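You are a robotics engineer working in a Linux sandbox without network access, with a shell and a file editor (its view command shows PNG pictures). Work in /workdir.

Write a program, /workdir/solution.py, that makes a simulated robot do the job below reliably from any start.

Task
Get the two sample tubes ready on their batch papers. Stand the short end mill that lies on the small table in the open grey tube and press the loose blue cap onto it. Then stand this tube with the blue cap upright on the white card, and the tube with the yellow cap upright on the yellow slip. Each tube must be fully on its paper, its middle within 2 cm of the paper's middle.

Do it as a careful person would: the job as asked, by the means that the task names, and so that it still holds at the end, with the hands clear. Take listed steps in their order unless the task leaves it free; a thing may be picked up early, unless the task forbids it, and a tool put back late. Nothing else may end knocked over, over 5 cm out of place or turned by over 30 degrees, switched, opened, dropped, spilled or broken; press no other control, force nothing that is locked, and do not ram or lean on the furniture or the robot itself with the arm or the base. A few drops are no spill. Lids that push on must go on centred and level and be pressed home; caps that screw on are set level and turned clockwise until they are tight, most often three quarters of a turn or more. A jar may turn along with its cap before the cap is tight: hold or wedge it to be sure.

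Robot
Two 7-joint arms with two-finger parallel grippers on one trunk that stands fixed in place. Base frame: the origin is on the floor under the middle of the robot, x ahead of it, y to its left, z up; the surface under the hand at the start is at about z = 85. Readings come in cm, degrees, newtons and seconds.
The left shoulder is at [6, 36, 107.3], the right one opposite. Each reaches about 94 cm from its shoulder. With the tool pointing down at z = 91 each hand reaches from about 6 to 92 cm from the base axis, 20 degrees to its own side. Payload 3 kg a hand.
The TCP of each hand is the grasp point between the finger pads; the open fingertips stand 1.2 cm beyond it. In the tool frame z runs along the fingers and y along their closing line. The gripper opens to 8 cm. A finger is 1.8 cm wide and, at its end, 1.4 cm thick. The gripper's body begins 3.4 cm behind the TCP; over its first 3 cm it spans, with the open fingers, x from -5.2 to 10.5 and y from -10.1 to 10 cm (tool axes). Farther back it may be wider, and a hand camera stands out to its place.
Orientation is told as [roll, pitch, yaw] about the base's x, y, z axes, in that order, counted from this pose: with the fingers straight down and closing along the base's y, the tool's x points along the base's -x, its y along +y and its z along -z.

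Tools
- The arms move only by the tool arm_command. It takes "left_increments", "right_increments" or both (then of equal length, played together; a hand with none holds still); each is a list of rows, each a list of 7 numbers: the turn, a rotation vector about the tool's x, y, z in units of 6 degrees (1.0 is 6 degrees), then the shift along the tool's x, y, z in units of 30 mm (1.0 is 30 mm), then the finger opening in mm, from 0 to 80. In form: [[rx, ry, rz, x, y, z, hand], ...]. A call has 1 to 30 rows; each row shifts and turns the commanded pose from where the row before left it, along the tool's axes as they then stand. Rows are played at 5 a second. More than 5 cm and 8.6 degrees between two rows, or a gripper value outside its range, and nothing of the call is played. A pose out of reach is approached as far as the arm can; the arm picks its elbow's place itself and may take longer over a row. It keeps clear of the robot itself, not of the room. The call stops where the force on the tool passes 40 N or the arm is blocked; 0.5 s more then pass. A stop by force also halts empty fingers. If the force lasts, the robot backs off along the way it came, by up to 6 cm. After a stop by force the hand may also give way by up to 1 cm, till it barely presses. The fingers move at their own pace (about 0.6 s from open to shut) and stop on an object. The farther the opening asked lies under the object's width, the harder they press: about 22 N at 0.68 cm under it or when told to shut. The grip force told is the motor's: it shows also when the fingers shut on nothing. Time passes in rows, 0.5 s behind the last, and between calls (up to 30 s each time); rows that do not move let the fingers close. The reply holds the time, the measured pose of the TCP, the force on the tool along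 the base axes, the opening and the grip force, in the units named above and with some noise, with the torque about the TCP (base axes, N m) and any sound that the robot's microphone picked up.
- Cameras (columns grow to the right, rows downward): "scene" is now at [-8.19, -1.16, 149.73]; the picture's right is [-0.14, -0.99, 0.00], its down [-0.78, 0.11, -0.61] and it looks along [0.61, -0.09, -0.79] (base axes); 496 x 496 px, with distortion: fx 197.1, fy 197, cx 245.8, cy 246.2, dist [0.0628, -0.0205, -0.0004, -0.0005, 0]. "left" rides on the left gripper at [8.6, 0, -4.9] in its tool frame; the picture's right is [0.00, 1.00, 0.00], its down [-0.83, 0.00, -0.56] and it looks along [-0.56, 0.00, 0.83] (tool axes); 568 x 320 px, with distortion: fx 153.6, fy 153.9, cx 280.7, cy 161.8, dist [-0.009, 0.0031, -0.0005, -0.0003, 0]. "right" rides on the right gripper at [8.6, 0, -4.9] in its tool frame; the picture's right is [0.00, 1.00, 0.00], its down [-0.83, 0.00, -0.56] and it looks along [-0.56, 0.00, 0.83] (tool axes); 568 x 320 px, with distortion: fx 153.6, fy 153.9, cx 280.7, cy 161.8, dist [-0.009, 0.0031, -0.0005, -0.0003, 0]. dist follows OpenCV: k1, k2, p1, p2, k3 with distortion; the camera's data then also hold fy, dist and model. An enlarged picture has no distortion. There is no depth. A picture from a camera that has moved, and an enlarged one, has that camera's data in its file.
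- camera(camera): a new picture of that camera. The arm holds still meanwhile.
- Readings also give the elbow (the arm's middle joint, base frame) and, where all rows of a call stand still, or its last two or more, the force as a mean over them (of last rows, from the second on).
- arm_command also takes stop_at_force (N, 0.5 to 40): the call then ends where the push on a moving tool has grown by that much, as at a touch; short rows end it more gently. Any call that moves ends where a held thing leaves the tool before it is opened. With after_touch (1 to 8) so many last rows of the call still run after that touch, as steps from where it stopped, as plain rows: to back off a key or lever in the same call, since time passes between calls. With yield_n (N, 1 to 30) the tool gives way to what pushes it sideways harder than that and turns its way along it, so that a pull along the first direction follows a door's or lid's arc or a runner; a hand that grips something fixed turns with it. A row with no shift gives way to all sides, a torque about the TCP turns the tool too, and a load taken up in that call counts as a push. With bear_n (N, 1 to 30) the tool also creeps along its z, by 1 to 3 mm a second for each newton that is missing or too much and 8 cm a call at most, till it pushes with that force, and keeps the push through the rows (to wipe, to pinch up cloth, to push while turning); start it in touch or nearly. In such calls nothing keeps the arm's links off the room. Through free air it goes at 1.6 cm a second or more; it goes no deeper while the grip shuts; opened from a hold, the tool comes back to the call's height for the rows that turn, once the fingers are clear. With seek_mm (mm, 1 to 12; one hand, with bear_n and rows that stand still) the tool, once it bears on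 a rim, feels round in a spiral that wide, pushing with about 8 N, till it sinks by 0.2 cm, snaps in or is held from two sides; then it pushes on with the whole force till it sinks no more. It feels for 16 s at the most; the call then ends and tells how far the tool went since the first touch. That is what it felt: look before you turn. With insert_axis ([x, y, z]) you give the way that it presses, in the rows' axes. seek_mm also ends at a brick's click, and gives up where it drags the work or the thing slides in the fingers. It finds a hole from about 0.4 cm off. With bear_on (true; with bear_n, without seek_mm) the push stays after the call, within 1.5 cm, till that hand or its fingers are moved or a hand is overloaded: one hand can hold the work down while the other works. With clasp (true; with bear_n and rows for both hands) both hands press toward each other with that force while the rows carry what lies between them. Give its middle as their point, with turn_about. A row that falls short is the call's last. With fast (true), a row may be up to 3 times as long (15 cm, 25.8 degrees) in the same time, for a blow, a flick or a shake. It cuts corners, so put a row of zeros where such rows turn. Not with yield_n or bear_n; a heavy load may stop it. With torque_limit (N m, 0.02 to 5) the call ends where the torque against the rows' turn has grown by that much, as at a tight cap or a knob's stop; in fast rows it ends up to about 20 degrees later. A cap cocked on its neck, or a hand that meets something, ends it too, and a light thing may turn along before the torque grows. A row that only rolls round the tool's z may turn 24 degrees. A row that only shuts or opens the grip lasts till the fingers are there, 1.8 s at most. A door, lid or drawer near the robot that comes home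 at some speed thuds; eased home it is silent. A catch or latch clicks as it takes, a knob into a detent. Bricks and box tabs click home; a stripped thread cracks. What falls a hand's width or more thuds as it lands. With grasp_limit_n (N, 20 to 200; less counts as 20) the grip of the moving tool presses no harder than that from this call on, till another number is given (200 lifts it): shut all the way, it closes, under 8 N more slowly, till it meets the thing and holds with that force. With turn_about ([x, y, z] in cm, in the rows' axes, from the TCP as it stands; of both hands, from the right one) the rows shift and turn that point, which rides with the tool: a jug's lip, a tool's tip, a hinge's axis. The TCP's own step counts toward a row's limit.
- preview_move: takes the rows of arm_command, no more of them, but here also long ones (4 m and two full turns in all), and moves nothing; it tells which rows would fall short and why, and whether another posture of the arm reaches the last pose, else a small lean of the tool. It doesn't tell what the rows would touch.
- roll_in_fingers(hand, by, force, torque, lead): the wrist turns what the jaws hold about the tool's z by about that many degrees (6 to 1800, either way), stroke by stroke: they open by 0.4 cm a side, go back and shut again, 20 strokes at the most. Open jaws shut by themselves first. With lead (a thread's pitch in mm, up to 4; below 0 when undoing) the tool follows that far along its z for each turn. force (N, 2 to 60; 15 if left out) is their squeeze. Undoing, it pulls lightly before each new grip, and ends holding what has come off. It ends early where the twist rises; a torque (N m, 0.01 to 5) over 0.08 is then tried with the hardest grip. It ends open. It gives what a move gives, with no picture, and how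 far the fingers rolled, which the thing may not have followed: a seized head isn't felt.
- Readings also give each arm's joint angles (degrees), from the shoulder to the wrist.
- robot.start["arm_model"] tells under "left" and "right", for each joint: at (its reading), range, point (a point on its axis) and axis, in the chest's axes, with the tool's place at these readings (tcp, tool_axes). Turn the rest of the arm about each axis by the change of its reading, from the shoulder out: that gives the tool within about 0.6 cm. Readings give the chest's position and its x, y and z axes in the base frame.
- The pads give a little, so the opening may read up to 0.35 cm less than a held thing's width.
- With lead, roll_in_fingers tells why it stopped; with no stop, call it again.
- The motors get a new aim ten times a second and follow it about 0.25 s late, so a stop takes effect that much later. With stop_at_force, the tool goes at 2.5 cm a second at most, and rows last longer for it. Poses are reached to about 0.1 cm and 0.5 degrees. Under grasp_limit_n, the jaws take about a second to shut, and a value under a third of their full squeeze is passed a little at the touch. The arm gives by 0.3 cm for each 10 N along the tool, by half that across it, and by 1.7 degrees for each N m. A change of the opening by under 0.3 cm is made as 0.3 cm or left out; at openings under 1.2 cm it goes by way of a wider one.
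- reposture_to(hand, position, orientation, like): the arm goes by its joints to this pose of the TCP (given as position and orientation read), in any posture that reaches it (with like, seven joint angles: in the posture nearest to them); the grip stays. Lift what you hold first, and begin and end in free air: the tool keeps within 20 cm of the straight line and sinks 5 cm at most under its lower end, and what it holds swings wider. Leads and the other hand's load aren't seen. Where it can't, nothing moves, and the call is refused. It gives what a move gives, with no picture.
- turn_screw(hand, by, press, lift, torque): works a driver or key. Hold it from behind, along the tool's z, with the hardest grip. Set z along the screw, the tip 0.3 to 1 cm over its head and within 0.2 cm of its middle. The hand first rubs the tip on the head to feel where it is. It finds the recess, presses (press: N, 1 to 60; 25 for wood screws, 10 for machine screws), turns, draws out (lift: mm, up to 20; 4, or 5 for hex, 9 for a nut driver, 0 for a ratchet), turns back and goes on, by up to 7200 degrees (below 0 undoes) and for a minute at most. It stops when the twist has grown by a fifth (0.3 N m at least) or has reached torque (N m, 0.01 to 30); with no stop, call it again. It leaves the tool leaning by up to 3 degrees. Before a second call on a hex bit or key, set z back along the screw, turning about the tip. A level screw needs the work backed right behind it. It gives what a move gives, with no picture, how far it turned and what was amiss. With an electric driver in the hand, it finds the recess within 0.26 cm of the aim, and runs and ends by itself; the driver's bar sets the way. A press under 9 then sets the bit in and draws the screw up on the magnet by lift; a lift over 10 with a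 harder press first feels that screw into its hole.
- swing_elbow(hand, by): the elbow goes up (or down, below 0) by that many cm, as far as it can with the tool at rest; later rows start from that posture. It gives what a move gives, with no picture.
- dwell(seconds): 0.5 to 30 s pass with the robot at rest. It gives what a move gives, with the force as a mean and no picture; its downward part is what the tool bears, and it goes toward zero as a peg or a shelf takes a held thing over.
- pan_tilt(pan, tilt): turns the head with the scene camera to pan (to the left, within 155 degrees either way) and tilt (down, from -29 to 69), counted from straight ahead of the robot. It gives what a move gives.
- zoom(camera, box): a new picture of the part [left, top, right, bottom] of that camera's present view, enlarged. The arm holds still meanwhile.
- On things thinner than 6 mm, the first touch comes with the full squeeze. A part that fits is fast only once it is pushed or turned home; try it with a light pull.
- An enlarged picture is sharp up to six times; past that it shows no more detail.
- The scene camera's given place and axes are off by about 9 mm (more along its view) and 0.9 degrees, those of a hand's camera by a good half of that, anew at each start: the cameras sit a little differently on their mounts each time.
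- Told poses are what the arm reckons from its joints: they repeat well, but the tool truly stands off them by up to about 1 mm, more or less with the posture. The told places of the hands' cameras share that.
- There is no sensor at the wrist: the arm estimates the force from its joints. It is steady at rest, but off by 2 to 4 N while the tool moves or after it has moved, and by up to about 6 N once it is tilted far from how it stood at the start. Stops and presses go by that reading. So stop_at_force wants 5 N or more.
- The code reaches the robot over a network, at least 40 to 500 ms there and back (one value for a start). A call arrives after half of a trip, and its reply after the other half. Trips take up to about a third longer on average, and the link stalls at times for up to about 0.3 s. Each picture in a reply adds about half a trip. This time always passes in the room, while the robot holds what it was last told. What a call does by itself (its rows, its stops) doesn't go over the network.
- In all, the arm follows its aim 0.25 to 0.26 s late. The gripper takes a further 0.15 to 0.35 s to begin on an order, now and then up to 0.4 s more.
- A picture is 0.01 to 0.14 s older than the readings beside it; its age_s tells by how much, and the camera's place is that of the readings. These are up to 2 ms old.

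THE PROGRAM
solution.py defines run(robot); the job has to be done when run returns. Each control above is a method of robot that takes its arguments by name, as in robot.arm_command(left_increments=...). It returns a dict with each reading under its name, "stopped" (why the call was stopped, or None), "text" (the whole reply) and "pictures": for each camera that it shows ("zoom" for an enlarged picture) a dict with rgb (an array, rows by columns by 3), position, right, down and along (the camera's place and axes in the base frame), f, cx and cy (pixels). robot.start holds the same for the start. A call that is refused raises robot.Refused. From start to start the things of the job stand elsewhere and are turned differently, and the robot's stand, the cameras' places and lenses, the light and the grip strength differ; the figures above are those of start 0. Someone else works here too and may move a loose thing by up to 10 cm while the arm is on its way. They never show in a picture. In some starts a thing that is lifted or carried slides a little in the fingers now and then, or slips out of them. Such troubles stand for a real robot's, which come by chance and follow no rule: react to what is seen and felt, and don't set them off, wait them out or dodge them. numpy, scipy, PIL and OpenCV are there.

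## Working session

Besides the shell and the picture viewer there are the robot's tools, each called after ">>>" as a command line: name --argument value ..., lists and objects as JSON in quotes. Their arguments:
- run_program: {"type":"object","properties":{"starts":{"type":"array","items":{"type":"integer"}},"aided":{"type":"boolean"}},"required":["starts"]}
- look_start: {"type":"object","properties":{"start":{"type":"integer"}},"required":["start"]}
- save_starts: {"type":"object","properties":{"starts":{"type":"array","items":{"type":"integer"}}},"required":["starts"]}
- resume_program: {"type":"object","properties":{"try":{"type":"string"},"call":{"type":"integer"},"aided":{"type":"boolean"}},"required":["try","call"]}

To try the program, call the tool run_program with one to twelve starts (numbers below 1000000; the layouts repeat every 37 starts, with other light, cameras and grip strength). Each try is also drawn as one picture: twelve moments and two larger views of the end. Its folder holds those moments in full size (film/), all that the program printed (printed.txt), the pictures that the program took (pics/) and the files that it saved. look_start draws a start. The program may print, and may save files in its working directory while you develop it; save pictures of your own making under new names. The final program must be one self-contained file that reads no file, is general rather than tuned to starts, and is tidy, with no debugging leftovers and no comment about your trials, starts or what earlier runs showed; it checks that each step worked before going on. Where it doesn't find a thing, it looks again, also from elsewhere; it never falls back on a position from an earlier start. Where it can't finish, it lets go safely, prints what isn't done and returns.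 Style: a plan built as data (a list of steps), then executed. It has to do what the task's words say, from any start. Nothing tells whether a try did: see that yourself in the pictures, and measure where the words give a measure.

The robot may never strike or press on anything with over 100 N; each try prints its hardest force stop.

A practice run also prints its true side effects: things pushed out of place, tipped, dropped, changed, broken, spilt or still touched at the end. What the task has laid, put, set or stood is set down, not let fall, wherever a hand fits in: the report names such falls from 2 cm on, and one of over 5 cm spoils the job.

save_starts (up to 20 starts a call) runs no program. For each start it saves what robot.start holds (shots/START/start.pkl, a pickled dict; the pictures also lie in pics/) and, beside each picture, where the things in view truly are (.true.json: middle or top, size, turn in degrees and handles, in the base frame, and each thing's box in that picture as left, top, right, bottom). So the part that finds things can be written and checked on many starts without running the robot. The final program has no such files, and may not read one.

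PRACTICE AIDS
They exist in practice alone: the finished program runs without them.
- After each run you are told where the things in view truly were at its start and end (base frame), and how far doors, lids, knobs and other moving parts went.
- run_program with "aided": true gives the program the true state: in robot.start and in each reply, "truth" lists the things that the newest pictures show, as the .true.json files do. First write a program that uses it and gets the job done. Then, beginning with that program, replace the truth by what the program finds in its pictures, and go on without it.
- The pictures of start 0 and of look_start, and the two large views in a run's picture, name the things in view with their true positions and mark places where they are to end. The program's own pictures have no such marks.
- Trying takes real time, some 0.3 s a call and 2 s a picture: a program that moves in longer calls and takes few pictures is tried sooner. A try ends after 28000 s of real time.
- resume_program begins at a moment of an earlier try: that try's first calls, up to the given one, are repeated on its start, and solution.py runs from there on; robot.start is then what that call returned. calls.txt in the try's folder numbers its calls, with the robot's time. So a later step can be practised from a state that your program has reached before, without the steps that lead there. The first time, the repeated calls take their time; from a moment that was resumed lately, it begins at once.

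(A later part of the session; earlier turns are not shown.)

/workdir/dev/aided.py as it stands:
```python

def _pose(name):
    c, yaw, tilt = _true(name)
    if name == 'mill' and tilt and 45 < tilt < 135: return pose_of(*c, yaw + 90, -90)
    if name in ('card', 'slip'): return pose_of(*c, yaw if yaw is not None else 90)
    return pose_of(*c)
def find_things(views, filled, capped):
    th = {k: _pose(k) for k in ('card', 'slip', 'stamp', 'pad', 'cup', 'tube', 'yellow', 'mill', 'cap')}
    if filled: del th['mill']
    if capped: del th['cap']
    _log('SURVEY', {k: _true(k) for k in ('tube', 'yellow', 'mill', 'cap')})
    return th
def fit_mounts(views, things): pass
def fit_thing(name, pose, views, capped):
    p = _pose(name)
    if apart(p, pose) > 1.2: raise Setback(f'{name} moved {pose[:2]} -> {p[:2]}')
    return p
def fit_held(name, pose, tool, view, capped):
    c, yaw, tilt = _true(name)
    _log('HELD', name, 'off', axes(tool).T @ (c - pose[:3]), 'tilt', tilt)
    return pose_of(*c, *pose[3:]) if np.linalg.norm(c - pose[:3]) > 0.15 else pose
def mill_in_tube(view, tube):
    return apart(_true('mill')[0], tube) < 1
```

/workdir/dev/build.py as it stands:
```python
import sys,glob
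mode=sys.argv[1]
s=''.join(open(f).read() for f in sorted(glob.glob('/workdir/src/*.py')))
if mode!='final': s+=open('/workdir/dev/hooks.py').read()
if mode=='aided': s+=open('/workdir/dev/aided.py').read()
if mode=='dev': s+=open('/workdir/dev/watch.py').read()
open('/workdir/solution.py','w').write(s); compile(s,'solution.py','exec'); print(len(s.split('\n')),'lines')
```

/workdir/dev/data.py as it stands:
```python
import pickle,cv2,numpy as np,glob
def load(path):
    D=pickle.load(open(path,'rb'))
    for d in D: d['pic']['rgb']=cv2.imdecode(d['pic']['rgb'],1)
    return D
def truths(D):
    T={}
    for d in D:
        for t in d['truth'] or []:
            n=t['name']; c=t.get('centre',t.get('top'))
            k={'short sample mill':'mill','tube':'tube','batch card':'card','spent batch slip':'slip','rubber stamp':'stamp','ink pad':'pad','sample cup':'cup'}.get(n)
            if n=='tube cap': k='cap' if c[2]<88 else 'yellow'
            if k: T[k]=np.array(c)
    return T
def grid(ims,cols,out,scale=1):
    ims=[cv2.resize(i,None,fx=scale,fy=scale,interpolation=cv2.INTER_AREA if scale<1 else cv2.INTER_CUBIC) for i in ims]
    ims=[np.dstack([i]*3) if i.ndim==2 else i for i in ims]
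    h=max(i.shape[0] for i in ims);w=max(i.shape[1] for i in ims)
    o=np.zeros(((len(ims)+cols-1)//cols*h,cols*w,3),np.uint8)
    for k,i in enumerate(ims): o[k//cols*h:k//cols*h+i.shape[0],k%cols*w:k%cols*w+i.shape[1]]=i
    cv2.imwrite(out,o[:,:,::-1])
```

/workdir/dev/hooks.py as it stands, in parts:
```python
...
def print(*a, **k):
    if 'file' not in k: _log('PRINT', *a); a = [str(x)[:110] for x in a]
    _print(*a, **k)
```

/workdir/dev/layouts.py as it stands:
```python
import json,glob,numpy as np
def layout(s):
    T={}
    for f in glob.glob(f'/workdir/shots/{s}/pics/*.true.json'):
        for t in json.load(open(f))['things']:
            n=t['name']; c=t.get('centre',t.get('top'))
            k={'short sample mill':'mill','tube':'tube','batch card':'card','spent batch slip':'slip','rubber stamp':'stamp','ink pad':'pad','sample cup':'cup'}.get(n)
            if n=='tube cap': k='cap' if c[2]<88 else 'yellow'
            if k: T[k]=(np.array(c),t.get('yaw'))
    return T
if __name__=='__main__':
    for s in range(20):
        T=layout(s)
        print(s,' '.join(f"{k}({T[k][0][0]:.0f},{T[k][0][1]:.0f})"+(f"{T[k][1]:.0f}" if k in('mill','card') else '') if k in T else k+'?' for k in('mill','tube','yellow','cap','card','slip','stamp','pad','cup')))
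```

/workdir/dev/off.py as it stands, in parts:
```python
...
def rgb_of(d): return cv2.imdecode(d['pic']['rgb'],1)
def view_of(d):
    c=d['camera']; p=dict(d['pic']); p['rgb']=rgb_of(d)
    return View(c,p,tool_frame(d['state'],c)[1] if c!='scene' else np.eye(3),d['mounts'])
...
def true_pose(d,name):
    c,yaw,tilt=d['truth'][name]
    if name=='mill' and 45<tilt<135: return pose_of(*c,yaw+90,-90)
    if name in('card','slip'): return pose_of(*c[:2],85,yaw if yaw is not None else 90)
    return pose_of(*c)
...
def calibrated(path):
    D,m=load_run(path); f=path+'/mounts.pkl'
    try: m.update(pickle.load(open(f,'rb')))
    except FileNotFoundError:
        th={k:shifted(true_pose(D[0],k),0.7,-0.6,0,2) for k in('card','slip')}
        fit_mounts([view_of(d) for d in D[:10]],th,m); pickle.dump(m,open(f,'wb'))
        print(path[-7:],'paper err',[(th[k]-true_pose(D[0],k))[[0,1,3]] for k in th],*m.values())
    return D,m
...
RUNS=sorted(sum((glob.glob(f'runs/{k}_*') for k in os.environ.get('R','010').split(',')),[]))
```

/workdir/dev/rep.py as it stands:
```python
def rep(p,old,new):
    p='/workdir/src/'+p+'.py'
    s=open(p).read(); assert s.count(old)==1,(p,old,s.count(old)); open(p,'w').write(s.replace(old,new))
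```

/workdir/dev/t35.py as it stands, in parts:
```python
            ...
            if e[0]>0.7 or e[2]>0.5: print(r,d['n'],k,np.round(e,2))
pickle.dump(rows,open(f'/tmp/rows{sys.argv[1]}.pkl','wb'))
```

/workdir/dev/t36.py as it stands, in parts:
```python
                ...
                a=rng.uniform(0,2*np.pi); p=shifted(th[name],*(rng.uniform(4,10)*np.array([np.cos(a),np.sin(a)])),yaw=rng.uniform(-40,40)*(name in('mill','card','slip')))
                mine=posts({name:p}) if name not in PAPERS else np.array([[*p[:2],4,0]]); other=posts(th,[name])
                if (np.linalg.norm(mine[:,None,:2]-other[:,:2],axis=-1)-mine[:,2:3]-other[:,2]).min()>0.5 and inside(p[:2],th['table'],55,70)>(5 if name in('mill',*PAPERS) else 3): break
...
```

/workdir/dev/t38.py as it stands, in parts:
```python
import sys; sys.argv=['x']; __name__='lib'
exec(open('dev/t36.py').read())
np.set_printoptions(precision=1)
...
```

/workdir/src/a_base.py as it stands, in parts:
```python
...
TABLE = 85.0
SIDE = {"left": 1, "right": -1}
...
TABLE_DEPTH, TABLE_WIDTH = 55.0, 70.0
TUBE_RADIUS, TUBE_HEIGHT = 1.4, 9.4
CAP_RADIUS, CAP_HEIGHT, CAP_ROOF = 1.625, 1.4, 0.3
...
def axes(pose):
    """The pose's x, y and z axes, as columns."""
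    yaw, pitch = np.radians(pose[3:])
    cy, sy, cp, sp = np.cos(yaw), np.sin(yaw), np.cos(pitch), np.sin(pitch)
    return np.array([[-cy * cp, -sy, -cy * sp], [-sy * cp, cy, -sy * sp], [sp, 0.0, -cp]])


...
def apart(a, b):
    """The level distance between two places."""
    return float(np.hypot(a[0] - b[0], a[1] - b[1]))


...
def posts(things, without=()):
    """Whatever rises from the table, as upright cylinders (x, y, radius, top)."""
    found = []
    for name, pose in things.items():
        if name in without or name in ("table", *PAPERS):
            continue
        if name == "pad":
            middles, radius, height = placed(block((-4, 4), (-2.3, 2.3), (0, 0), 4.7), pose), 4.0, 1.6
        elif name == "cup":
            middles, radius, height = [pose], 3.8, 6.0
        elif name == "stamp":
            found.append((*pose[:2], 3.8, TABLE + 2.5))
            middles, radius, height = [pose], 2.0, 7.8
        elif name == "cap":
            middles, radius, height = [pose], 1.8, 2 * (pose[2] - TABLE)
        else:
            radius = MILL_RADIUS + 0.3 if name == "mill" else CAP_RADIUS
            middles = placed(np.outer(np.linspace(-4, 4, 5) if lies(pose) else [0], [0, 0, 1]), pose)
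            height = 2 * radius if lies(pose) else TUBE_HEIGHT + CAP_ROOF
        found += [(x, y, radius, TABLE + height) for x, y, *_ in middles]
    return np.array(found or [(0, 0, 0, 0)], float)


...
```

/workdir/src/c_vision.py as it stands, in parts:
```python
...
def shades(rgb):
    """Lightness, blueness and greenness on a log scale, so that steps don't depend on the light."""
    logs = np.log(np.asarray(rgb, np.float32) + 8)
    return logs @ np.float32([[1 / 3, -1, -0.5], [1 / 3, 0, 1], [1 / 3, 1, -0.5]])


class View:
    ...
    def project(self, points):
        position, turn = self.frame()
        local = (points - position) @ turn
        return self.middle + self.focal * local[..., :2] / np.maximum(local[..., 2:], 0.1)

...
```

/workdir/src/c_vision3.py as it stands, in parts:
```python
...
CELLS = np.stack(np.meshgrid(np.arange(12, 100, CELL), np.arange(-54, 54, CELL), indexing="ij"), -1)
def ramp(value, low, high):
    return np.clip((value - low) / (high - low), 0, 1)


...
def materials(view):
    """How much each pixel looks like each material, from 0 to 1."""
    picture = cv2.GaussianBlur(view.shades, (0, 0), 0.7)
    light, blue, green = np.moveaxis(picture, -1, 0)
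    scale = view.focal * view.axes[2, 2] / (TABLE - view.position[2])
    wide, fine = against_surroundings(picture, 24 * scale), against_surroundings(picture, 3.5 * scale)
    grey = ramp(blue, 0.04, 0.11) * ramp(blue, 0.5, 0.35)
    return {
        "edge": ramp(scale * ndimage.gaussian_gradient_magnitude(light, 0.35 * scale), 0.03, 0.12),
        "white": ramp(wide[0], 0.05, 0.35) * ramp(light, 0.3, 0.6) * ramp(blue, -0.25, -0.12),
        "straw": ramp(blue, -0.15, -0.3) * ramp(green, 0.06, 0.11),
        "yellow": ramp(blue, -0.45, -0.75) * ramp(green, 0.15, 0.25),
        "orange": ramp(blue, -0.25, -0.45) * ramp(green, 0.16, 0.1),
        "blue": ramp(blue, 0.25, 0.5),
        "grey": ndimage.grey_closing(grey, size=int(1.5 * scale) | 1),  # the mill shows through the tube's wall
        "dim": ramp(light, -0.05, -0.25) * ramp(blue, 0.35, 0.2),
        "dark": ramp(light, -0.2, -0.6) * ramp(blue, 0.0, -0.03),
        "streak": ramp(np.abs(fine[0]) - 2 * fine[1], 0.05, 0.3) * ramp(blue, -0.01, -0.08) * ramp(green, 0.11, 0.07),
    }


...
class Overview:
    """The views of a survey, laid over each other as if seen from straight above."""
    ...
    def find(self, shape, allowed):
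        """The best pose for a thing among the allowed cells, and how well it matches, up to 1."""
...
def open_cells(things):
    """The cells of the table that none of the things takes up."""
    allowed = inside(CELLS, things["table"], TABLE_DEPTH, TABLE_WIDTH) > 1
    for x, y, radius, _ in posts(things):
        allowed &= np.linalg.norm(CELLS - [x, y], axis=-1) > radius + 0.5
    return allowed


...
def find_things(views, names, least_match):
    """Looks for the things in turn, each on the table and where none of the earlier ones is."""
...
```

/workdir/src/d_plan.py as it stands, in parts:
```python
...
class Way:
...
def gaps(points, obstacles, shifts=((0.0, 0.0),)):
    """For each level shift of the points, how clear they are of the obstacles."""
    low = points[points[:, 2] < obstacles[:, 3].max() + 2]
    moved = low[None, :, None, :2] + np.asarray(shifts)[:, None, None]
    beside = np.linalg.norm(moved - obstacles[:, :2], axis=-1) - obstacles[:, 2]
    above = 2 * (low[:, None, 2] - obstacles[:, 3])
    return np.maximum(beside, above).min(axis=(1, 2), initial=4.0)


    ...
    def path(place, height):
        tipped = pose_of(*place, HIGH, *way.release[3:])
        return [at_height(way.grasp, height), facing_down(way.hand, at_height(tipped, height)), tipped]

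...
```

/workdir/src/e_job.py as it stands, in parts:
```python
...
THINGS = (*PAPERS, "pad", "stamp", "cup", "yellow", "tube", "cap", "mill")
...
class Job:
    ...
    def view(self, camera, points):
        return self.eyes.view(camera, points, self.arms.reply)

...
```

```bash
cd /workdir && for s in 35 80; do grep -B2 -A1 "held thing left" runs/027_start$s/log.txt | grep -v PRINT | sed -E 's/F \[[^]]*\]//; s/the held thing left[^]]*\]/LEFT/' | cut -c1-210; grep SURVEY runs/027_start$s/log.txt | sed -E 's/table.*cup\[[^]]*\][0-9.]*//' | cut -c1-200; done
```

```text
[ 58   69.4]    fill/take:mill r [60.35  2.1  86.38] [  0.  -0. 180.]  w 0.88 38.0 e-20  
[ 59   71.0]    fill/take:mill r [60.33  2.13 87.63] [  0.   0. 180.]  w 0.88 38.0 e-20  mill[56.4  2.1 86.7]t89
[ 60   72.9]    fill r [60.55  2.45 88.24] [  0.  -0. 145.]  w 0.0 27.4 e-19 ['stopped in row 7 (right hand): LEFT mill[57.   3.5 85.5]t90
[ 61   74.3]    stand_back/put_back/let_go r [60.55  2.46 88.24] [  0.  -0. 145.]  w 3.01 0.1 e-19  
--
[ 99  129.6]    fill r [60.15  2.83 88.25] [ 0. -0.  2.]  w 0.86 37.6 e-16  mill[64.1  2.9 87.1]t86
[100  132.7]    fill r [59.97  3.03 94.74] [  0.  34. -64.]  w 0.86 38.0 e-20  mill[61.1  0.6 91.6]t52
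[101  135.4]    fill r [ 60.02   2.88 105.41] [ -24.   90. -129.]  w 0.0 27.1 e-26 ['heard: thud', 'stopped in row 11 (right hand): LEFT mill[60.5  5.7 90.8]t20
[102  136.9]    stand_back/put_back/let_go r [ 60.02   2.88 105.4 ] [ -24.   90. -129.]  w 3.01 0.0 e-26  mill[61.1  9.5 85.5]t90
--
[141  192.1]    fill l [62.37 12.69 88.26] [ -0.   0. -22.]  w 0.88 38.1 e21  mill[66.  11.1 87.4]t89
[142  195.2]    fill l [62.93 11.96 91.78] [-0. 18. 50.]  w 0.88 37.9 e21  mill[65.2 14.6 89.7]t71
[143  197.1]    fill l [62.95 11.97 99.28] [-0. 58. 72.]  w 0.0 29.5 e27 ['stopped in row 7 (left hand): LEFT mill[63.3 12.9 85.5]t90
[144  198.5]    stand_back/put_back/let_go l [62.95 11.99 99.26] [-0. 58. 72.]  w 3.01 0.0 e27  
--
[187  255.8]    fill/take:mill l [61.83  9.22 87.66] [ 0. -0. 66.]  w 0.88 37.9 e25  mill[63.3 12.8 86.9]t90
[188  259.0]    fill l [63.03  9.03 95.78] [ 0. 39. 69.]  w 0.88 37.9 e32  mill[63.9 11.3 92.7]t51
[189  261.2]    fill l [ 63.04   8.95 104.7 ] [-4. 86. 99.]  w 0.0 29.4 e35 ['heard: thud', 'stopped in row 9 (left hand): LEFT mill[63.3  5.9 85.5]t90 slip[65.4 15.7 85. ]tNone
[190  262.6]    stand_back/put_back/let_go l [ 63.04   8.96 104.68] [ -3.  86. 100.]  w 3.01 0.2 e35  
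[ 37   36.3] SURVEY None  yellow[41.9 26.1  0. ]0.52 tube[ 76.4 -11.2   0. ]0.64 cap[ 54.2 -18.9   0. ]0.85 mill[ 56.7   2.3 179.9]0.55
[ 76   89.4] SURVEY None  yellow[41.8 26.   0. ]0.49 tube[ 76.5 -11.2   0. ]0.55 cap[ 54.2 -18.9   0. ]0.91 mill[ 57.2   3.6 160.8]0.65
[120  155.9] SURVEY None  yellow[42.1 26.2  0. ]0.58 tube[ 76.4 -11.1   0. ]0.62 cap[ 54.1 -18.9   0. ]0.80 mill[ 61.2   9.5 261.2]0.73
[160  215.5] SURVEY None  yellow[41.8 26.   0. ]0.54 tube[ 76.2 -11.2   0. ]0.65 cap[ 54.  -18.8   0. ]0.86 mill[ 47.8 -28.2 160. ]0.22
[168  223.4] SURVEY None  yellow[41.8 26.   0. ]0.48 tube[ 76.5 -11.2   0. ]0.53 cap[ 54.2 -18.9   0. ]0.90 mill[63.4 12.9 66.5]0.23
[205  279.8] SURVEY None  yellow[42.1 26.2  0. ]0.58 tube[ 76.4 -11.1   0. ]0.63 cap[ 54.1 -18.9   0. ]0.80 mill[63.4  6.  96.1]0.64
[251  351.9] SURVEY mill  yellow[42.2 26.2  0. ]0.54!! tube[ 76.4 -11.2   0. ]0.65 cap[ 54.1 -18.9   0. ]0.85 mill[ 47.8 -28.2 160. ]0.23
[301  422.7] SURVEY cap  yellow[42.2 26.2  0. ]0.52!! tube[ 76.6 -11.2   0. ]0.69 cap[ 34.8 -14.8   0. ]0.00 mill[ 47.8 -28.2 160. ]0.22
[337  472.6] SURVEY cap  yellow[42.2 26.2  0. ]0.53!! tube[ 68.  -28.8   0. ]0.50 cap[ 74.  -24.5   0. ]0.23 mill[ 47.5 -28.5 170. ]0.22
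[372  522.7] SURVEY cap  yellow[65.5 15.9  0. ]0.48 tube[ 68.  -28.8   0. ]0.51 cap[ 74.  -24.5   0. ]0.23 mill[ 47.5 -28.5 170. ]0.22
[ 55   81.7]    fill/take:mill r [70.45  1.84 86.33] [   0.   -0. -180.]  w 0.88 35.8 e-20  mill[66.4  1.9 85.5]t90
[ 56   83.5]    fill/take:mill r [70.4   1.92 87.6 ] [   0.    0. -180.]  w 0.88 35.8 e-20  mill[66.4  2.  86.8]t90
[ 57   87.0]    fill r [68.9  -0.51 88.26] [  0.  -0. 105.]  w 0.0 25.6 e-19 ['stopped in row 12 (right hand): LEFT mill[67.6  3.7 85.5]t90
[ 58   88.6]    stand_back/put_back/let_go r [68.91 -0.52 88.26] [  0.  -0. 105.]  w 3.01 0.2 e-19  
--
[ 87  138.3]    fill/take:mill r [68.94 -0.17 86.28] [  0.  -0. 112.]  w 0.88 36.3 e-20  mill[67.5  3.6 85.5]t90
[ 88  140.1]    fill/take:mill r [68.94 -0.14 87.57] [  0.  -0. 112.]  w 0.88 36.0 e-21  mill[67.5  3.7 86.7]t90
[ 89  143.1]    fill r [67.74 -2.61 88.37] [ 0.  0. 46.]  w 0.0 26.8 e-19 ['stopped in row 11 (right hand): LEFT mill[70.   2.  85.5]t90
[ 90  144.8]    stand_back/put_back/let_go r [67.73 -2.58 88.37] [ 0.  0. 46.]  w 3.01 0.0 e-19  
[ 36   43.9] SURVEY None  yellow[61.5 24.1  0. ]0.54 tube[ 51.5 -12.8   0. ]0.62 cap[ 64.1 -19.1   0. ]0.92 mill[ 66.5   2.3 181. ]0.71
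[ 69  102.0] SURVEY None  yellow[61.7 24.1  0. ]0.67 tube[ 51.6 -12.8   0. ]0.64 cap[ 64.1 -19.    0. ]0.90 mill[ 67.6   3.7 111.8]0.86
[102  159.4] SURVEY None  yellow[61.5 24.1  0. ]0.49 tube[ 51.6 -12.8   0. ]0.62 cap[ 64.1 -19.1   0. ]0.92 mill[70.   2.1 61.2]0.87
[151  248.2] SURVEY mill  yellow[61.5 24.1  0. ]0.53 tube[ 51.5 -12.8   0. ]0.58 cap[ 64.1 -19.1   0. ]0.93 mill[ 59.5 -36.5 100. ]0.22
[200  329.7] SURVEY cap  yellow[61.5 24.   0. ]0.53 tube[ 51.8 -12.8   0. ]0.58 cap[ 61. -15.   0.]0.17 mill[ 59.2 -36.2 100. ]0.21
[239  394.8] SURVEY cap  yellow[61.5 24.1  0. ]0.52 tube[ 78.2 -29.1   0. ]0.65 cap[ 83.2 -26.    0. ]0.23 mill[ 62.5 -28.8  10. ]0.22
[273  451.6] SURVEY cap  yellow[76.2 14.9  0. ]0.48 tube[ 78.2 -29.1   0. ]0.64 cap[ 83. -26.   0.]0.23 mill[ 59.5 -36.5 100. ]0.19
```

```bash
cd /workdir && grep -H -E "leant|blocked|touch" runs/*/log.txt | grep -v PRINT | sed -E 's/F \[[^]]*\]//' | cut -c6-220 | awk -F'/log.txt' '{c[$1]++; if(c[$1]<=2) print}'; python3 - <<'E'
import json,glob
for s in (32,3,27,34):
    seen={}
    for f in glob.glob(f'/workdir/shots/{s}/pics/*.true.json'):
        for t in json.load(open(f))['things']:
            c=t.get('centre',t.get('top'))
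            if abs(c[1])>40 or c[0]>90: seen[t['name']+str(c)]=t.get('size')
    print(s,seen)
E
```

```text
010_start1/log.txt:[ 17   21.9]    fill/make_room/carry/choose l [ 34.87  38.2  119.5 ] [ 0. -1.  1.]  w 8.01 0.1 ['the left forearm leant on something, up to 46 N', 'stops so far: 1', 'stopped in row 15 (left hand)
010_start1/log.txt:[ 18   23.0]    survey/table_views l [ 35.05  38.06 119.48] [ 0. -1. -1.]  w 8.01 0.1 ['the left forearm leant on something, up to 21 N', 'stops so far: 2', 'stopped in row 3 (left hand): the arm 
010_start13/log.txt:[ 17   30.1]    fill/make_room/carry/choose l [ 34.34  38.51 119.86] [-0. -1.  0.]  w 8.0 0.0 ['the left forearm leant on something, up to 16 N', 'stops so far: 1', 'stopped in row 15 (left hand)
010_start13/log.txt:[ 18   31.8]    survey/table_views l [ 35.57  37.38 119.59] [ 0. -0. -5.]  w 8.0 0.0 ['the left forearm leant on something, up to 37 N', 'stops so far: 2', 'stopped in row 4 (left hand): the arm 
012_start13/log.txt:[233  449.7]    fill l [ 65.57 -14.48  95.67] [180.  75. -91.]  w 0.9 35.6 e24 ['the left wrist leant on something, up to 15 N', 'stops so far: 1', 'stopped in row 20 (left hand): the arm was blo
027_start32/log.txt:[ 65   93.2]    fill/lower_mill r [ 56.04 -28.19 105.49] [ -5.  89. -80.]  w 0.89 39.6 e-34 ['the right wrist leant on something, up to 20 N'] mill[ 55.9 -27.4 101.5]t0
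027_start32/log.txt:[ 68   95.0]    fill/lower_mill r [ 55.97 -28.2  105.19] [ -4.  89. -79.]  w 0.89 40.2 e-34 ['the right wrist leant on something, up to 19 N', 'stops so far: 1', 'stopped in row 2 (right hand): t
32 {}
3 {'emergency stop[45.3, 62.0, 113.0]': None, 'park key[47.7, 66.0, 105.0]': None, 'clamp switch[47.4, 66.5, 95.0]': None, 'reference key[47.7, 72.5, 105.0]': None, 'bottle cap[74.0, 68.0, 98.0]': [3.3, 3.3, 1.6]}
27 {}
34 {'emergency stop[40.3, 67.0, 113.0]': None, 'park key[42.6, 71.0, 105.0]': None, 'clamp switch[42.3, 71.5, 95.0]': None, 'reference key[42.6, 77.5, 105.0]': None}
```

View /workdir/runs/027_start32/film.png

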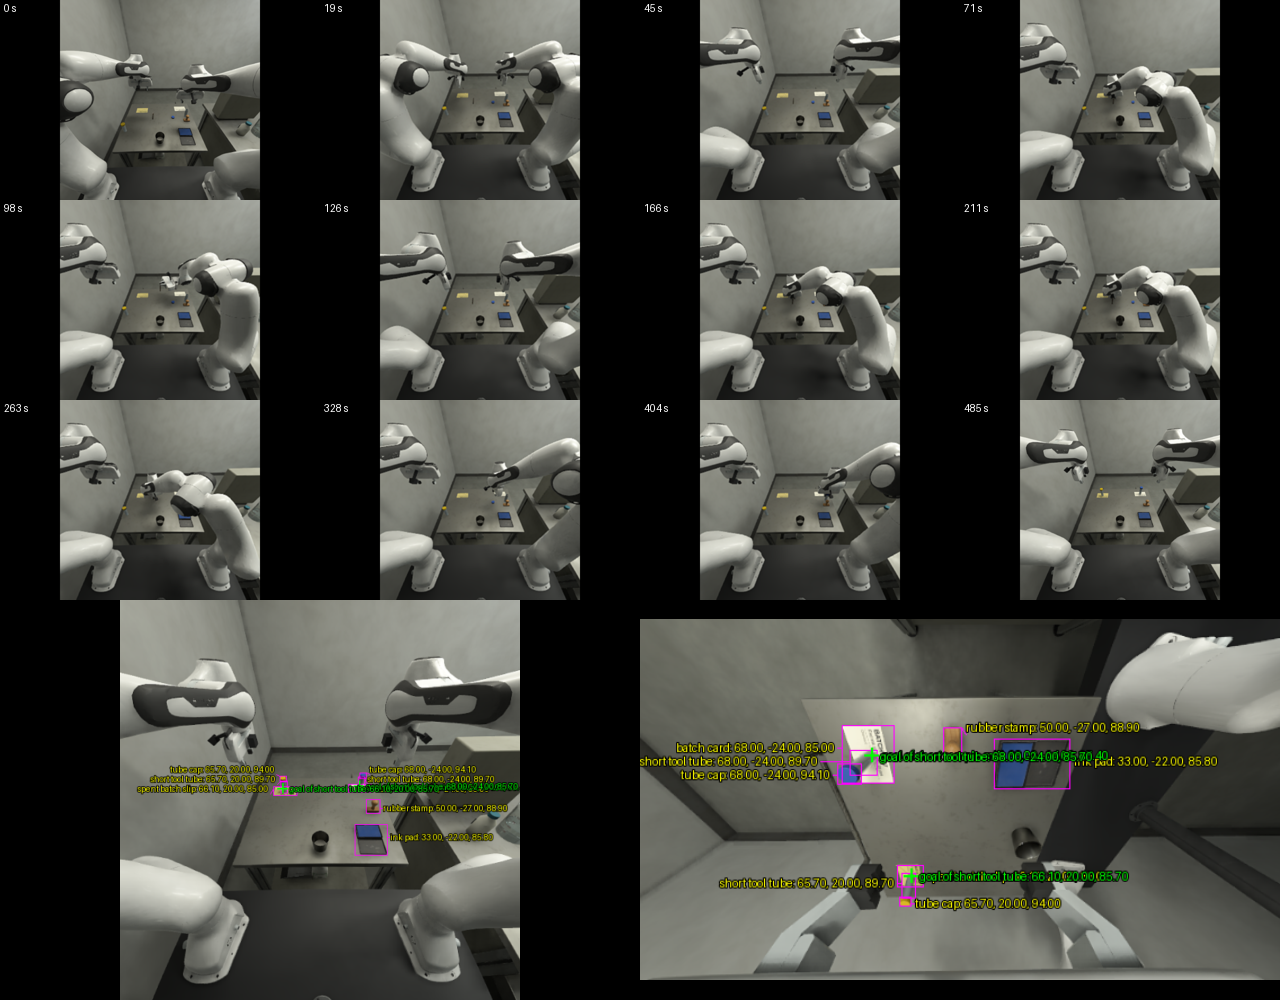

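```bash
cd /workdir && cat > dev/t39.py <<'E'
import json,cv2,numpy as np,sys
ims=[]
for s,ty,tx in ((32,0,50),(3,0,60)):
    j=json.load(open(f'shots/{s}/pics/000_scene.json')); im=cv2.imread(f'shots/{s}/pics/000_scene.png'); k=1.6
    im=cv2.resize(im,None,fx=k,fy=k,interpolation=cv2.INTER_CUBIC)
    R=np.array([j[a] for a in('right','down','along')]); K=np.array([[j['f'],0,j['cx']],[0,j.get('fy',j['f']),j['cy']],[0,0,1.]])
    def pr(P):
        L=(np.array(P,float)-j['position'])@R.T
        return cv2.projectPoints(L,np.zeros(3),np.zeros(3),K,np.array(j['dist']))[0][:,0]*k
    for y,col in ((50,(0,0,255)),(55,(0,255,0)),(60,(255,0,0))):
        for sg in (1,-1):
            for z in (0,):
                for u in pr([(x,ty+sg*y,z) for x in range(40,200,6)]): cv2.circle(im,tuple(int(t) for t in u),1,col,-1)
    ims.append(im)
cv2.imwrite('dev/m.png',np.hstack(ims))
E
python3 dev/t39.py
```

```text
(no output)
```

View /workdir/dev/m.png

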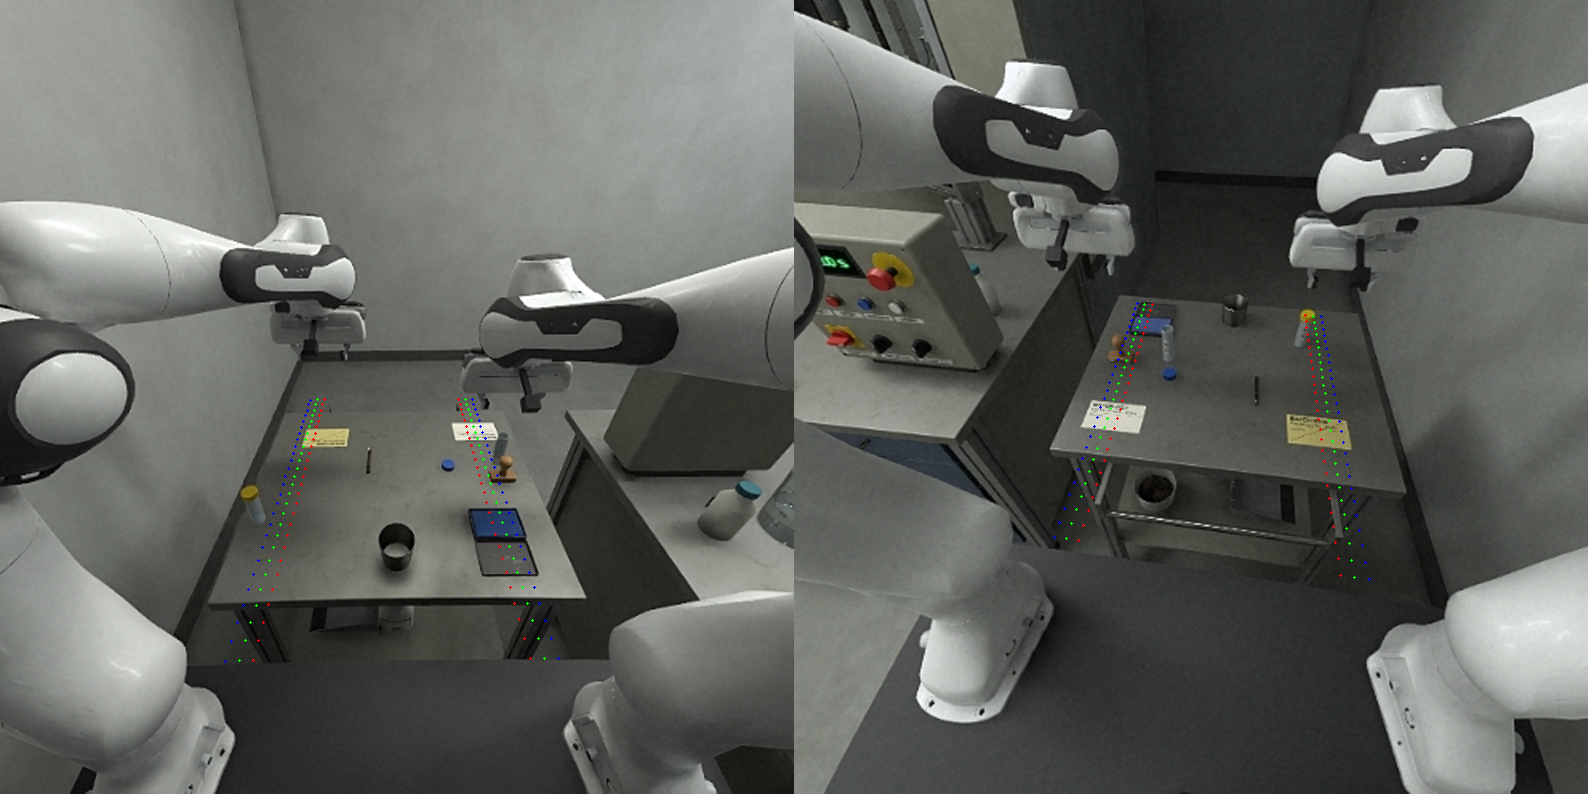

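```bash
cd /workdir && python3 - <<'E'
import sys; sys.path.insert(0,'dev')
from rep import rep
rep('a_base','''    """Whatever rises from the table, as upright cylinders (x, y, radius, top)."""
    found = []
''','''    """Whatever rises from the table, as upright cylinders (x, y, radius, top); two huge ones fence in its sides."""
    x, y = things["table"][:2]
    found = [(x, y + side * (SIDE_ROOM + 1000), 1000, 2 * TABLE) for side in SIDE.values()]
''')
rep('a_base','''    return np.array(found or [(0, 0, 0, 0)], float)''','''    return np.array(found, float)''')
rep('a_base','''TUBE_RADIUS, TUBE_HEIGHT''','''SIDE_ROOM = TABLE_WIDTH / 2 + 19  # farther from the table's middle there may be other furniture
TUBE_RADIUS, TUBE_HEIGHT''')
rep('d_plan','''    low = points[points[:, 2] < obstacles[:, 3].max() + 2]
    moved = low[None, :, None, :2] + np.asarray(shifts)[:, None, None]
    beside = np.linalg.norm(moved - obstacles[:, :2], axis=-1) - obstacles[:, 2]
    above = 2 * (low[:, None, 2] - obstacles[:, 3])
    return np.maximum(beside, above).min(axis=(1, 2), initial=4.0)''','''    point, obstacle = np.nonzero(points[:, None, 2] < obstacles[:, 3] + 2)
    points, obstacles = points[point], obstacles[obstacle]
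    level = points[:, :2] - obstacles[:, :2] + np.asarray(shifts)[:, None]
    beside = np.hypot(level[..., 0], level[..., 1]) - obstacles[:, 2]
    return np.maximum(beside, 2 * (points[:, 2] - obstacles[:, 3])).min(axis=1, initial=4.0)''')
s=open('dev/t36.py').read()
s=s.replace("mine=posts({name:p}) if","mine=posts({name:p,'table':th['table']})[2:] if")
open('dev/t36.py','w').write(s)
E
export OMP_NUM_THREADS=1; time (timeout 570 python3 dev/t36.py 2 none,mill,mill 3 > /tmp/a.txt & timeout 570 python3 dev/t36.py 3 none,mill,mill 3 > /tmp/b.txt; wait); cat /tmp/a.txt /tmp/b.txt | cut -c1-220
cat > dev/t40.py <<'E'
exec(open('dev/off.py').read())
D,m=calibrated('runs/027_start35')
S=[d for d in D if d['name']=='survey/table_views']
ims=[]
for d in [S[i] for i in (12,13,14,16,17,18)]:
    v=view_of(d); im=rgb_of(d); c=v.project(true_pose(d,'mill')[:3]).astype(int); h=50
    im=cv2.copyMakeBorder(im,h,h,h,h,cv2.BORDER_CONSTANT)
    x,y=np.clip(c,0,v.size)
    crop=im[y:y+2*h,x:x+2*h]; ims.append(cv2.resize(crop,(260,260),interpolation=cv2.INTER_CUBIC))
    g=(materials(v)['streak']*255).astype(np.uint8); g=cv2.copyMakeBorder(g,h,h,h,h,cv2.BORDER_CONSTANT)[y:y+2*h,x:x+2*h]
    ims.append(cv2.cvtColor(cv2.resize(g,(260,260)),cv2.COLOR_GRAY2RGB)); print(d['camera'],c,v.size)
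out=np.vstack([np.hstack(ims[0::2]),np.hstack(ims[1::2])])
cv2.imwrite('dev/m.png',out[...,::-1])
E
python3 dev/t40.py
```

```text
{4: 23, 5: 7, 3: 24, 6: 3}
Counter({2: 47, 12: 10}) [2. 7. 9.]
{4: 33, 3: 18, 5: 3}
Counter({2: 38, 12: 16}) [ 2.  8. 16.]
left [353 165] [568 319]
scene [266 156] [496 496]
right [238 271] [568 319]
left [321 213] [568 319]
scene [266 156] [496 496]
right [326 288] [568 319]
real	1m22.908s
user	2m4.823s
sys	0m0.143s
```

View /workdir/dev/m.png

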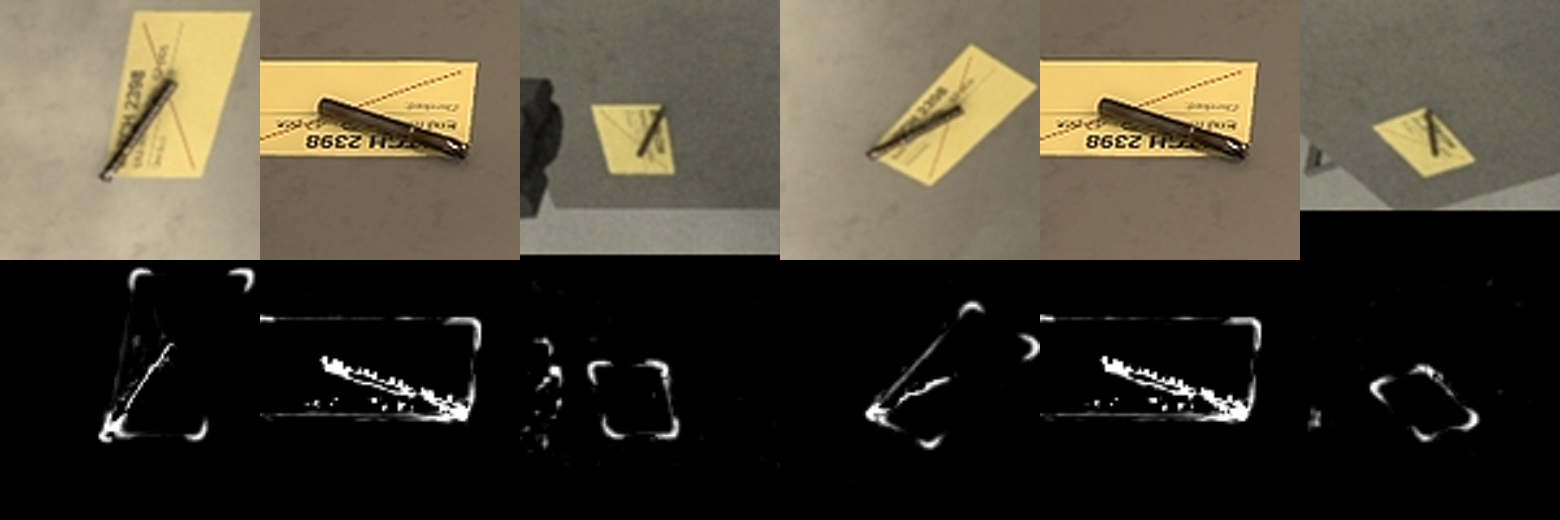

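```bash
cd /workdir && cat > dev/t41.py <<'E'
exec(open('dev/off.py').read())
D,m=calibrated('runs/027_start35')
S=[d for d in D if d['name']=='survey/table_views']
rows=[[],[],[]]
def bar(v):
    scale = v.focal * v.axes[2, 2] / (TABLE - v.position[2])
    light=v.shades[...,0]
    soft=np.log(cv2.GaussianBlur(np.exp(light),(0,0),0.15*scale))
    k=int(1.8*scale)|1
    closed=ndimage.grey_closing(soft,size=k)
    return closed-soft, closed
for i,name in ((12,'mill'),(13,'mill'),(14,'mill'),(12,'card'),(14,'card'),(15,'card')):
    d=S[i]; v=view_of(d); im=rgb_of(d); c=v.project(true_pose(d,name)[:3]).astype(int); h=50
    x,y=np.clip(c,0,v.size)
    def crop(a): return cv2.resize(cv2.copyMakeBorder(a,h,h,h,h,cv2.BORDER_CONSTANT)[y:y+2*h,x:x+2*h],(260,260))
    b,cl=bar(v); rows[0].append(crop(im))
    rows[1].append(cv2.cvtColor(crop(np.uint8(np.clip(b*200,0,255))),cv2.COLOR_GRAY2RGB))
    rows[2].append(cv2.cvtColor(crop(np.uint8(255*ramp(b,0.5,0.8)*ramp(cl,0.15,0.3))),cv2.COLOR_GRAY2RGB))
    print(d['camera'],name,'max depth',b[max(y-20,0):y+20,max(x-20,0):x+20].max(),cl[min(y,v.size[1]-1),min(x,v.size[0]-1)])
cv2.imwrite('dev/m.png',np.vstack([np.hstack(r) for r in rows])[...,::-1])
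E
python3 dev/t41.py
```

```text
left mill max depth 1.396091 0.15112852
scene mill max depth 1.2538693 0.33589694
right mill max depth 0.9520787 0.34655786
left card max depth 0.19306174 0.6574905
right card max depth 0.51048297 0.81427264
scene card max depth 0.49337122 0.5694877
```

View /workdir/dev/m.png

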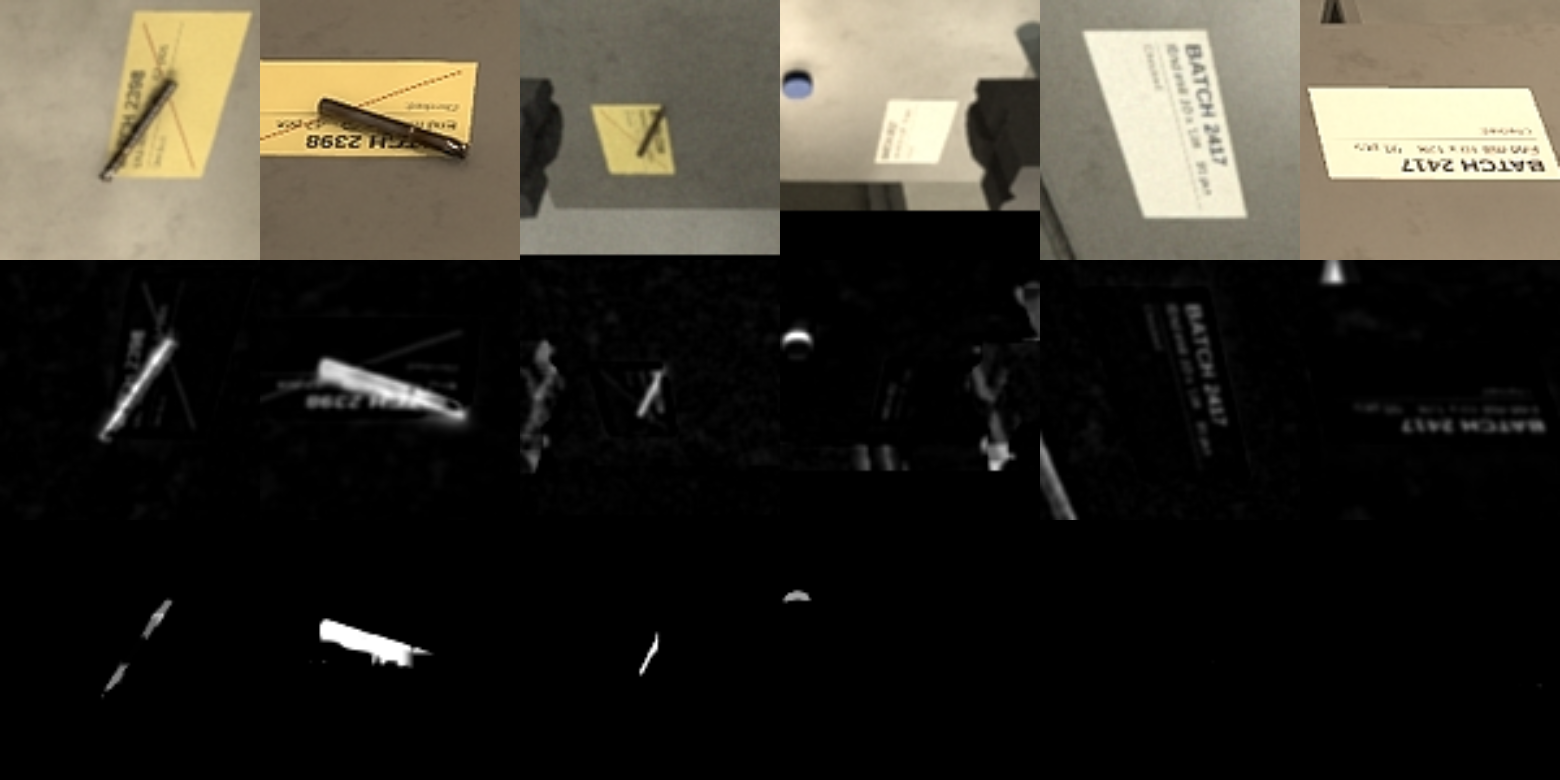

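```bash
cd /workdir && cat > dev/t42.py <<'E'
exec(open('dev/off.py').read())
def surveys(D):
    S=[d for d in D if d['name'].endswith('survey/table_views')]
    return [S[i:i+4] for i in range(0,len(S),4)]
def bar(v):
    scale = v.focal * v.axes[2, 2] / (TABLE - v.position[2])
    soft=np.log(cv2.GaussianBlur(np.exp(v.shades[...,0]),(0,0),0.15*scale))
    return ndimage.grey_closing(soft,size=int(1.8*scale)|1)-soft
rows=[]
for r in RUNS[int(sys.argv[1])::2]:
    try: D,m=calibrated(r)
    except Exception as e: continue
    for S in surveys(D)[:7]:
        if len(S)<4: continue
        V=[view_of(d) for d in S]; d=S[-1]
        if not d['truth'] or any(20<d['truth'][k][2]<160 for k in('tube','yellow')): continue
        capped=apart(d['truth']['cap'][0],d['truth']['tube'][0])<0.5; filled=apart(d['truth']['mill'][0],d['truth']['tube'][0])<1
        if capped: continue
        th=find_things(V,THINGS[:-1],0.32)
        o=Overview(V); base=[mm['streak'] for mm in o.materials]; B=[bar(v) for v in V]; allowed=open_cells(th); near=np.linalg.norm(CELLS-d['truth']['mill'][0][:2],axis=-1)
        out=[]
        for lo,hi in ((9,10),(0.35,0.7),(0.45,0.8)):
            for mm,g,b in zip(o.materials,base,B): mm['streak']=np.float32(np.maximum(g,ramp(b,lo,hi)))
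            p,s=o.find('mill',allowed&(near<6)); q,rv=o.find('mill',allowed&(near>9))
            out+=[s,rv,apart(p,d['truth']['mill'][0])]
        rows.append(('F' if filled else 'E',*out,r,d['n']))
        if not filled and out[0]<0.5: print(r,d['n'],np.round(out,2),flush=True)
pickle.dump(rows,open(f'/tmp/rows{sys.argv[1]}.pkl','wb'))
E
export OMP_NUM_THREADS=1; R=016,017,018,027 timeout 560 python3 dev/t42.py 0 & R=016,017,018,027 timeout 560 python3 dev/t42.py 1; wait
python3 - <<'E'
import pickle,numpy as np
rows=sum((pickle.load(open(f'/tmp/rows{i}.pkl','rb')) for i in (0,1)),[])
for k in 'EF':
    A=np.array([r[1:10] for r in rows if r[0]==k],float)
    for j in range(3):
        a=A[:,3*j:3*j+3]
        print(k,j,len(a),'match',np.percentile(a[:,0],[0,5,50]).round(2),'rival',np.percentile(a[:,1],[50,95,100]).round(2),'margin',np.percentile(a[:,0]-a[:,1],[0,5]).round(2),'err',np.percentile(a[:,2],[50,100]).round(2))
E
```

```text
runs/017_start84 36 [0.35 0.22 0.43 0.4  0.22 0.43 0.39 0.22 0.43]
runs/017_start84 70 [0.38 0.24 0.43 0.44 0.24 0.43 0.43 0.24 0.43]
runs/027_start35 160 [0.21 0.22 0.25 0.65 0.22 0.16 0.58 0.22 0.16]
runs/027_start35 168 [0.23 0.21 0.65 0.64 0.21 0.16 0.57 0.21 0.16]
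E 0 89 match [0.21 0.5  0.69] rival [0.22 0.28 0.46] margin [-0.01  0.3 ] err [0.1  0.65]
E 1 89 match [0.4  0.54 0.71] rival [0.22 0.27 0.5 ] margin [0.18 0.33] err [0.1  0.43]
E 2 89 match [0.39 0.53 0.71] rival [0.22 0.27 0.48] margin [0.17 0.32] err [0.1  0.43]
F 0 38 match [0.   0.01 0.04] rival [0.22 0.25 0.26] margin [-0.23 -0.22] err [5.75 5.98]
F 1 38 match [0.   0.02 0.05] rival [0.22 0.24 0.27] margin [-0.22 -0.21] err [4.46 5.99]
F 2 38 match [0.   0.01 0.04] rival [0.22 0.25 0.27] margin [-0.22 -0.22] err [4.75 5.99]
```

```bash
cd /workdir && python3 - <<'E'
import sys; sys.path.insert(0,'dev')
from rep import rep
rep('c_vision3','''    grey = ramp(blue, 0.04, 0.11) * ramp(blue, 0.5, 0.35)
''','''    grey = ramp(blue, 0.04, 0.11) * ramp(blue, 0.5, 0.35)
    steel = ramp(np.abs(fine[0]) - 2 * fine[1], 0.05, 0.3) * ramp(blue, -0.01, -0.08) * ramp(green, 0.11, 0.07)
    soft = np.log(cv2.GaussianBlur(np.exp(view.shades[..., 0]), (0, 0), 0.15 * scale))
    dark_bar = ramp(ndimage.grey_closing(soft, size=int(1.8 * scale) | 1) - soft, 0.35, 0.7)
''')
rep('c_vision3','''        "streak": ramp(np.abs(fine[0]) - 2 * fine[1], 0.05, 0.3) * ramp(blue, -0.01, -0.08) * ramp(green, 0.11, 0.07),
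''','''        "streak": np.maximum(steel, dark_bar),
''')
E
cat > dev/ev.py <<'E'
import sys,glob,re
for r in sorted(glob.glob(f'/workdir/runs/{sys.argv[1]}_*'),key=lambda r:int(r.split('start')[1])):
    L=open(r+'/log.txt').read().split('\n'); s=int(r.split('start')[1])
    lean=[l for l in L if 'leant' in l or 'blocked' in l]; reach=[l for l in L if 'out of reach' in l]
    print(s,f'(L{s%37})','seat',sum('find_seat' in l and 'stopped' in l for l in L),'lower',sum('lower_mill' in l and 'stopped' in l for l in L),'room',sum('make_room/carry/let_go' in l for l in L)//3,'lean',len(lean),'reach',len(reach),'prev',sum('PREVIEW' in l for l in L),'hard',re.findall(r'hardest at (\d+)',' '.join(L))[-1:], 'snap',sum('snap' in l and 'press' in l for l in L))
    for l in (lean+reach)[:2]: print('    ',re.sub(r'F \[[^]]*\]','',l)[:210])
E
python3 dev/build.py dev
```

```text
1500 lines
```

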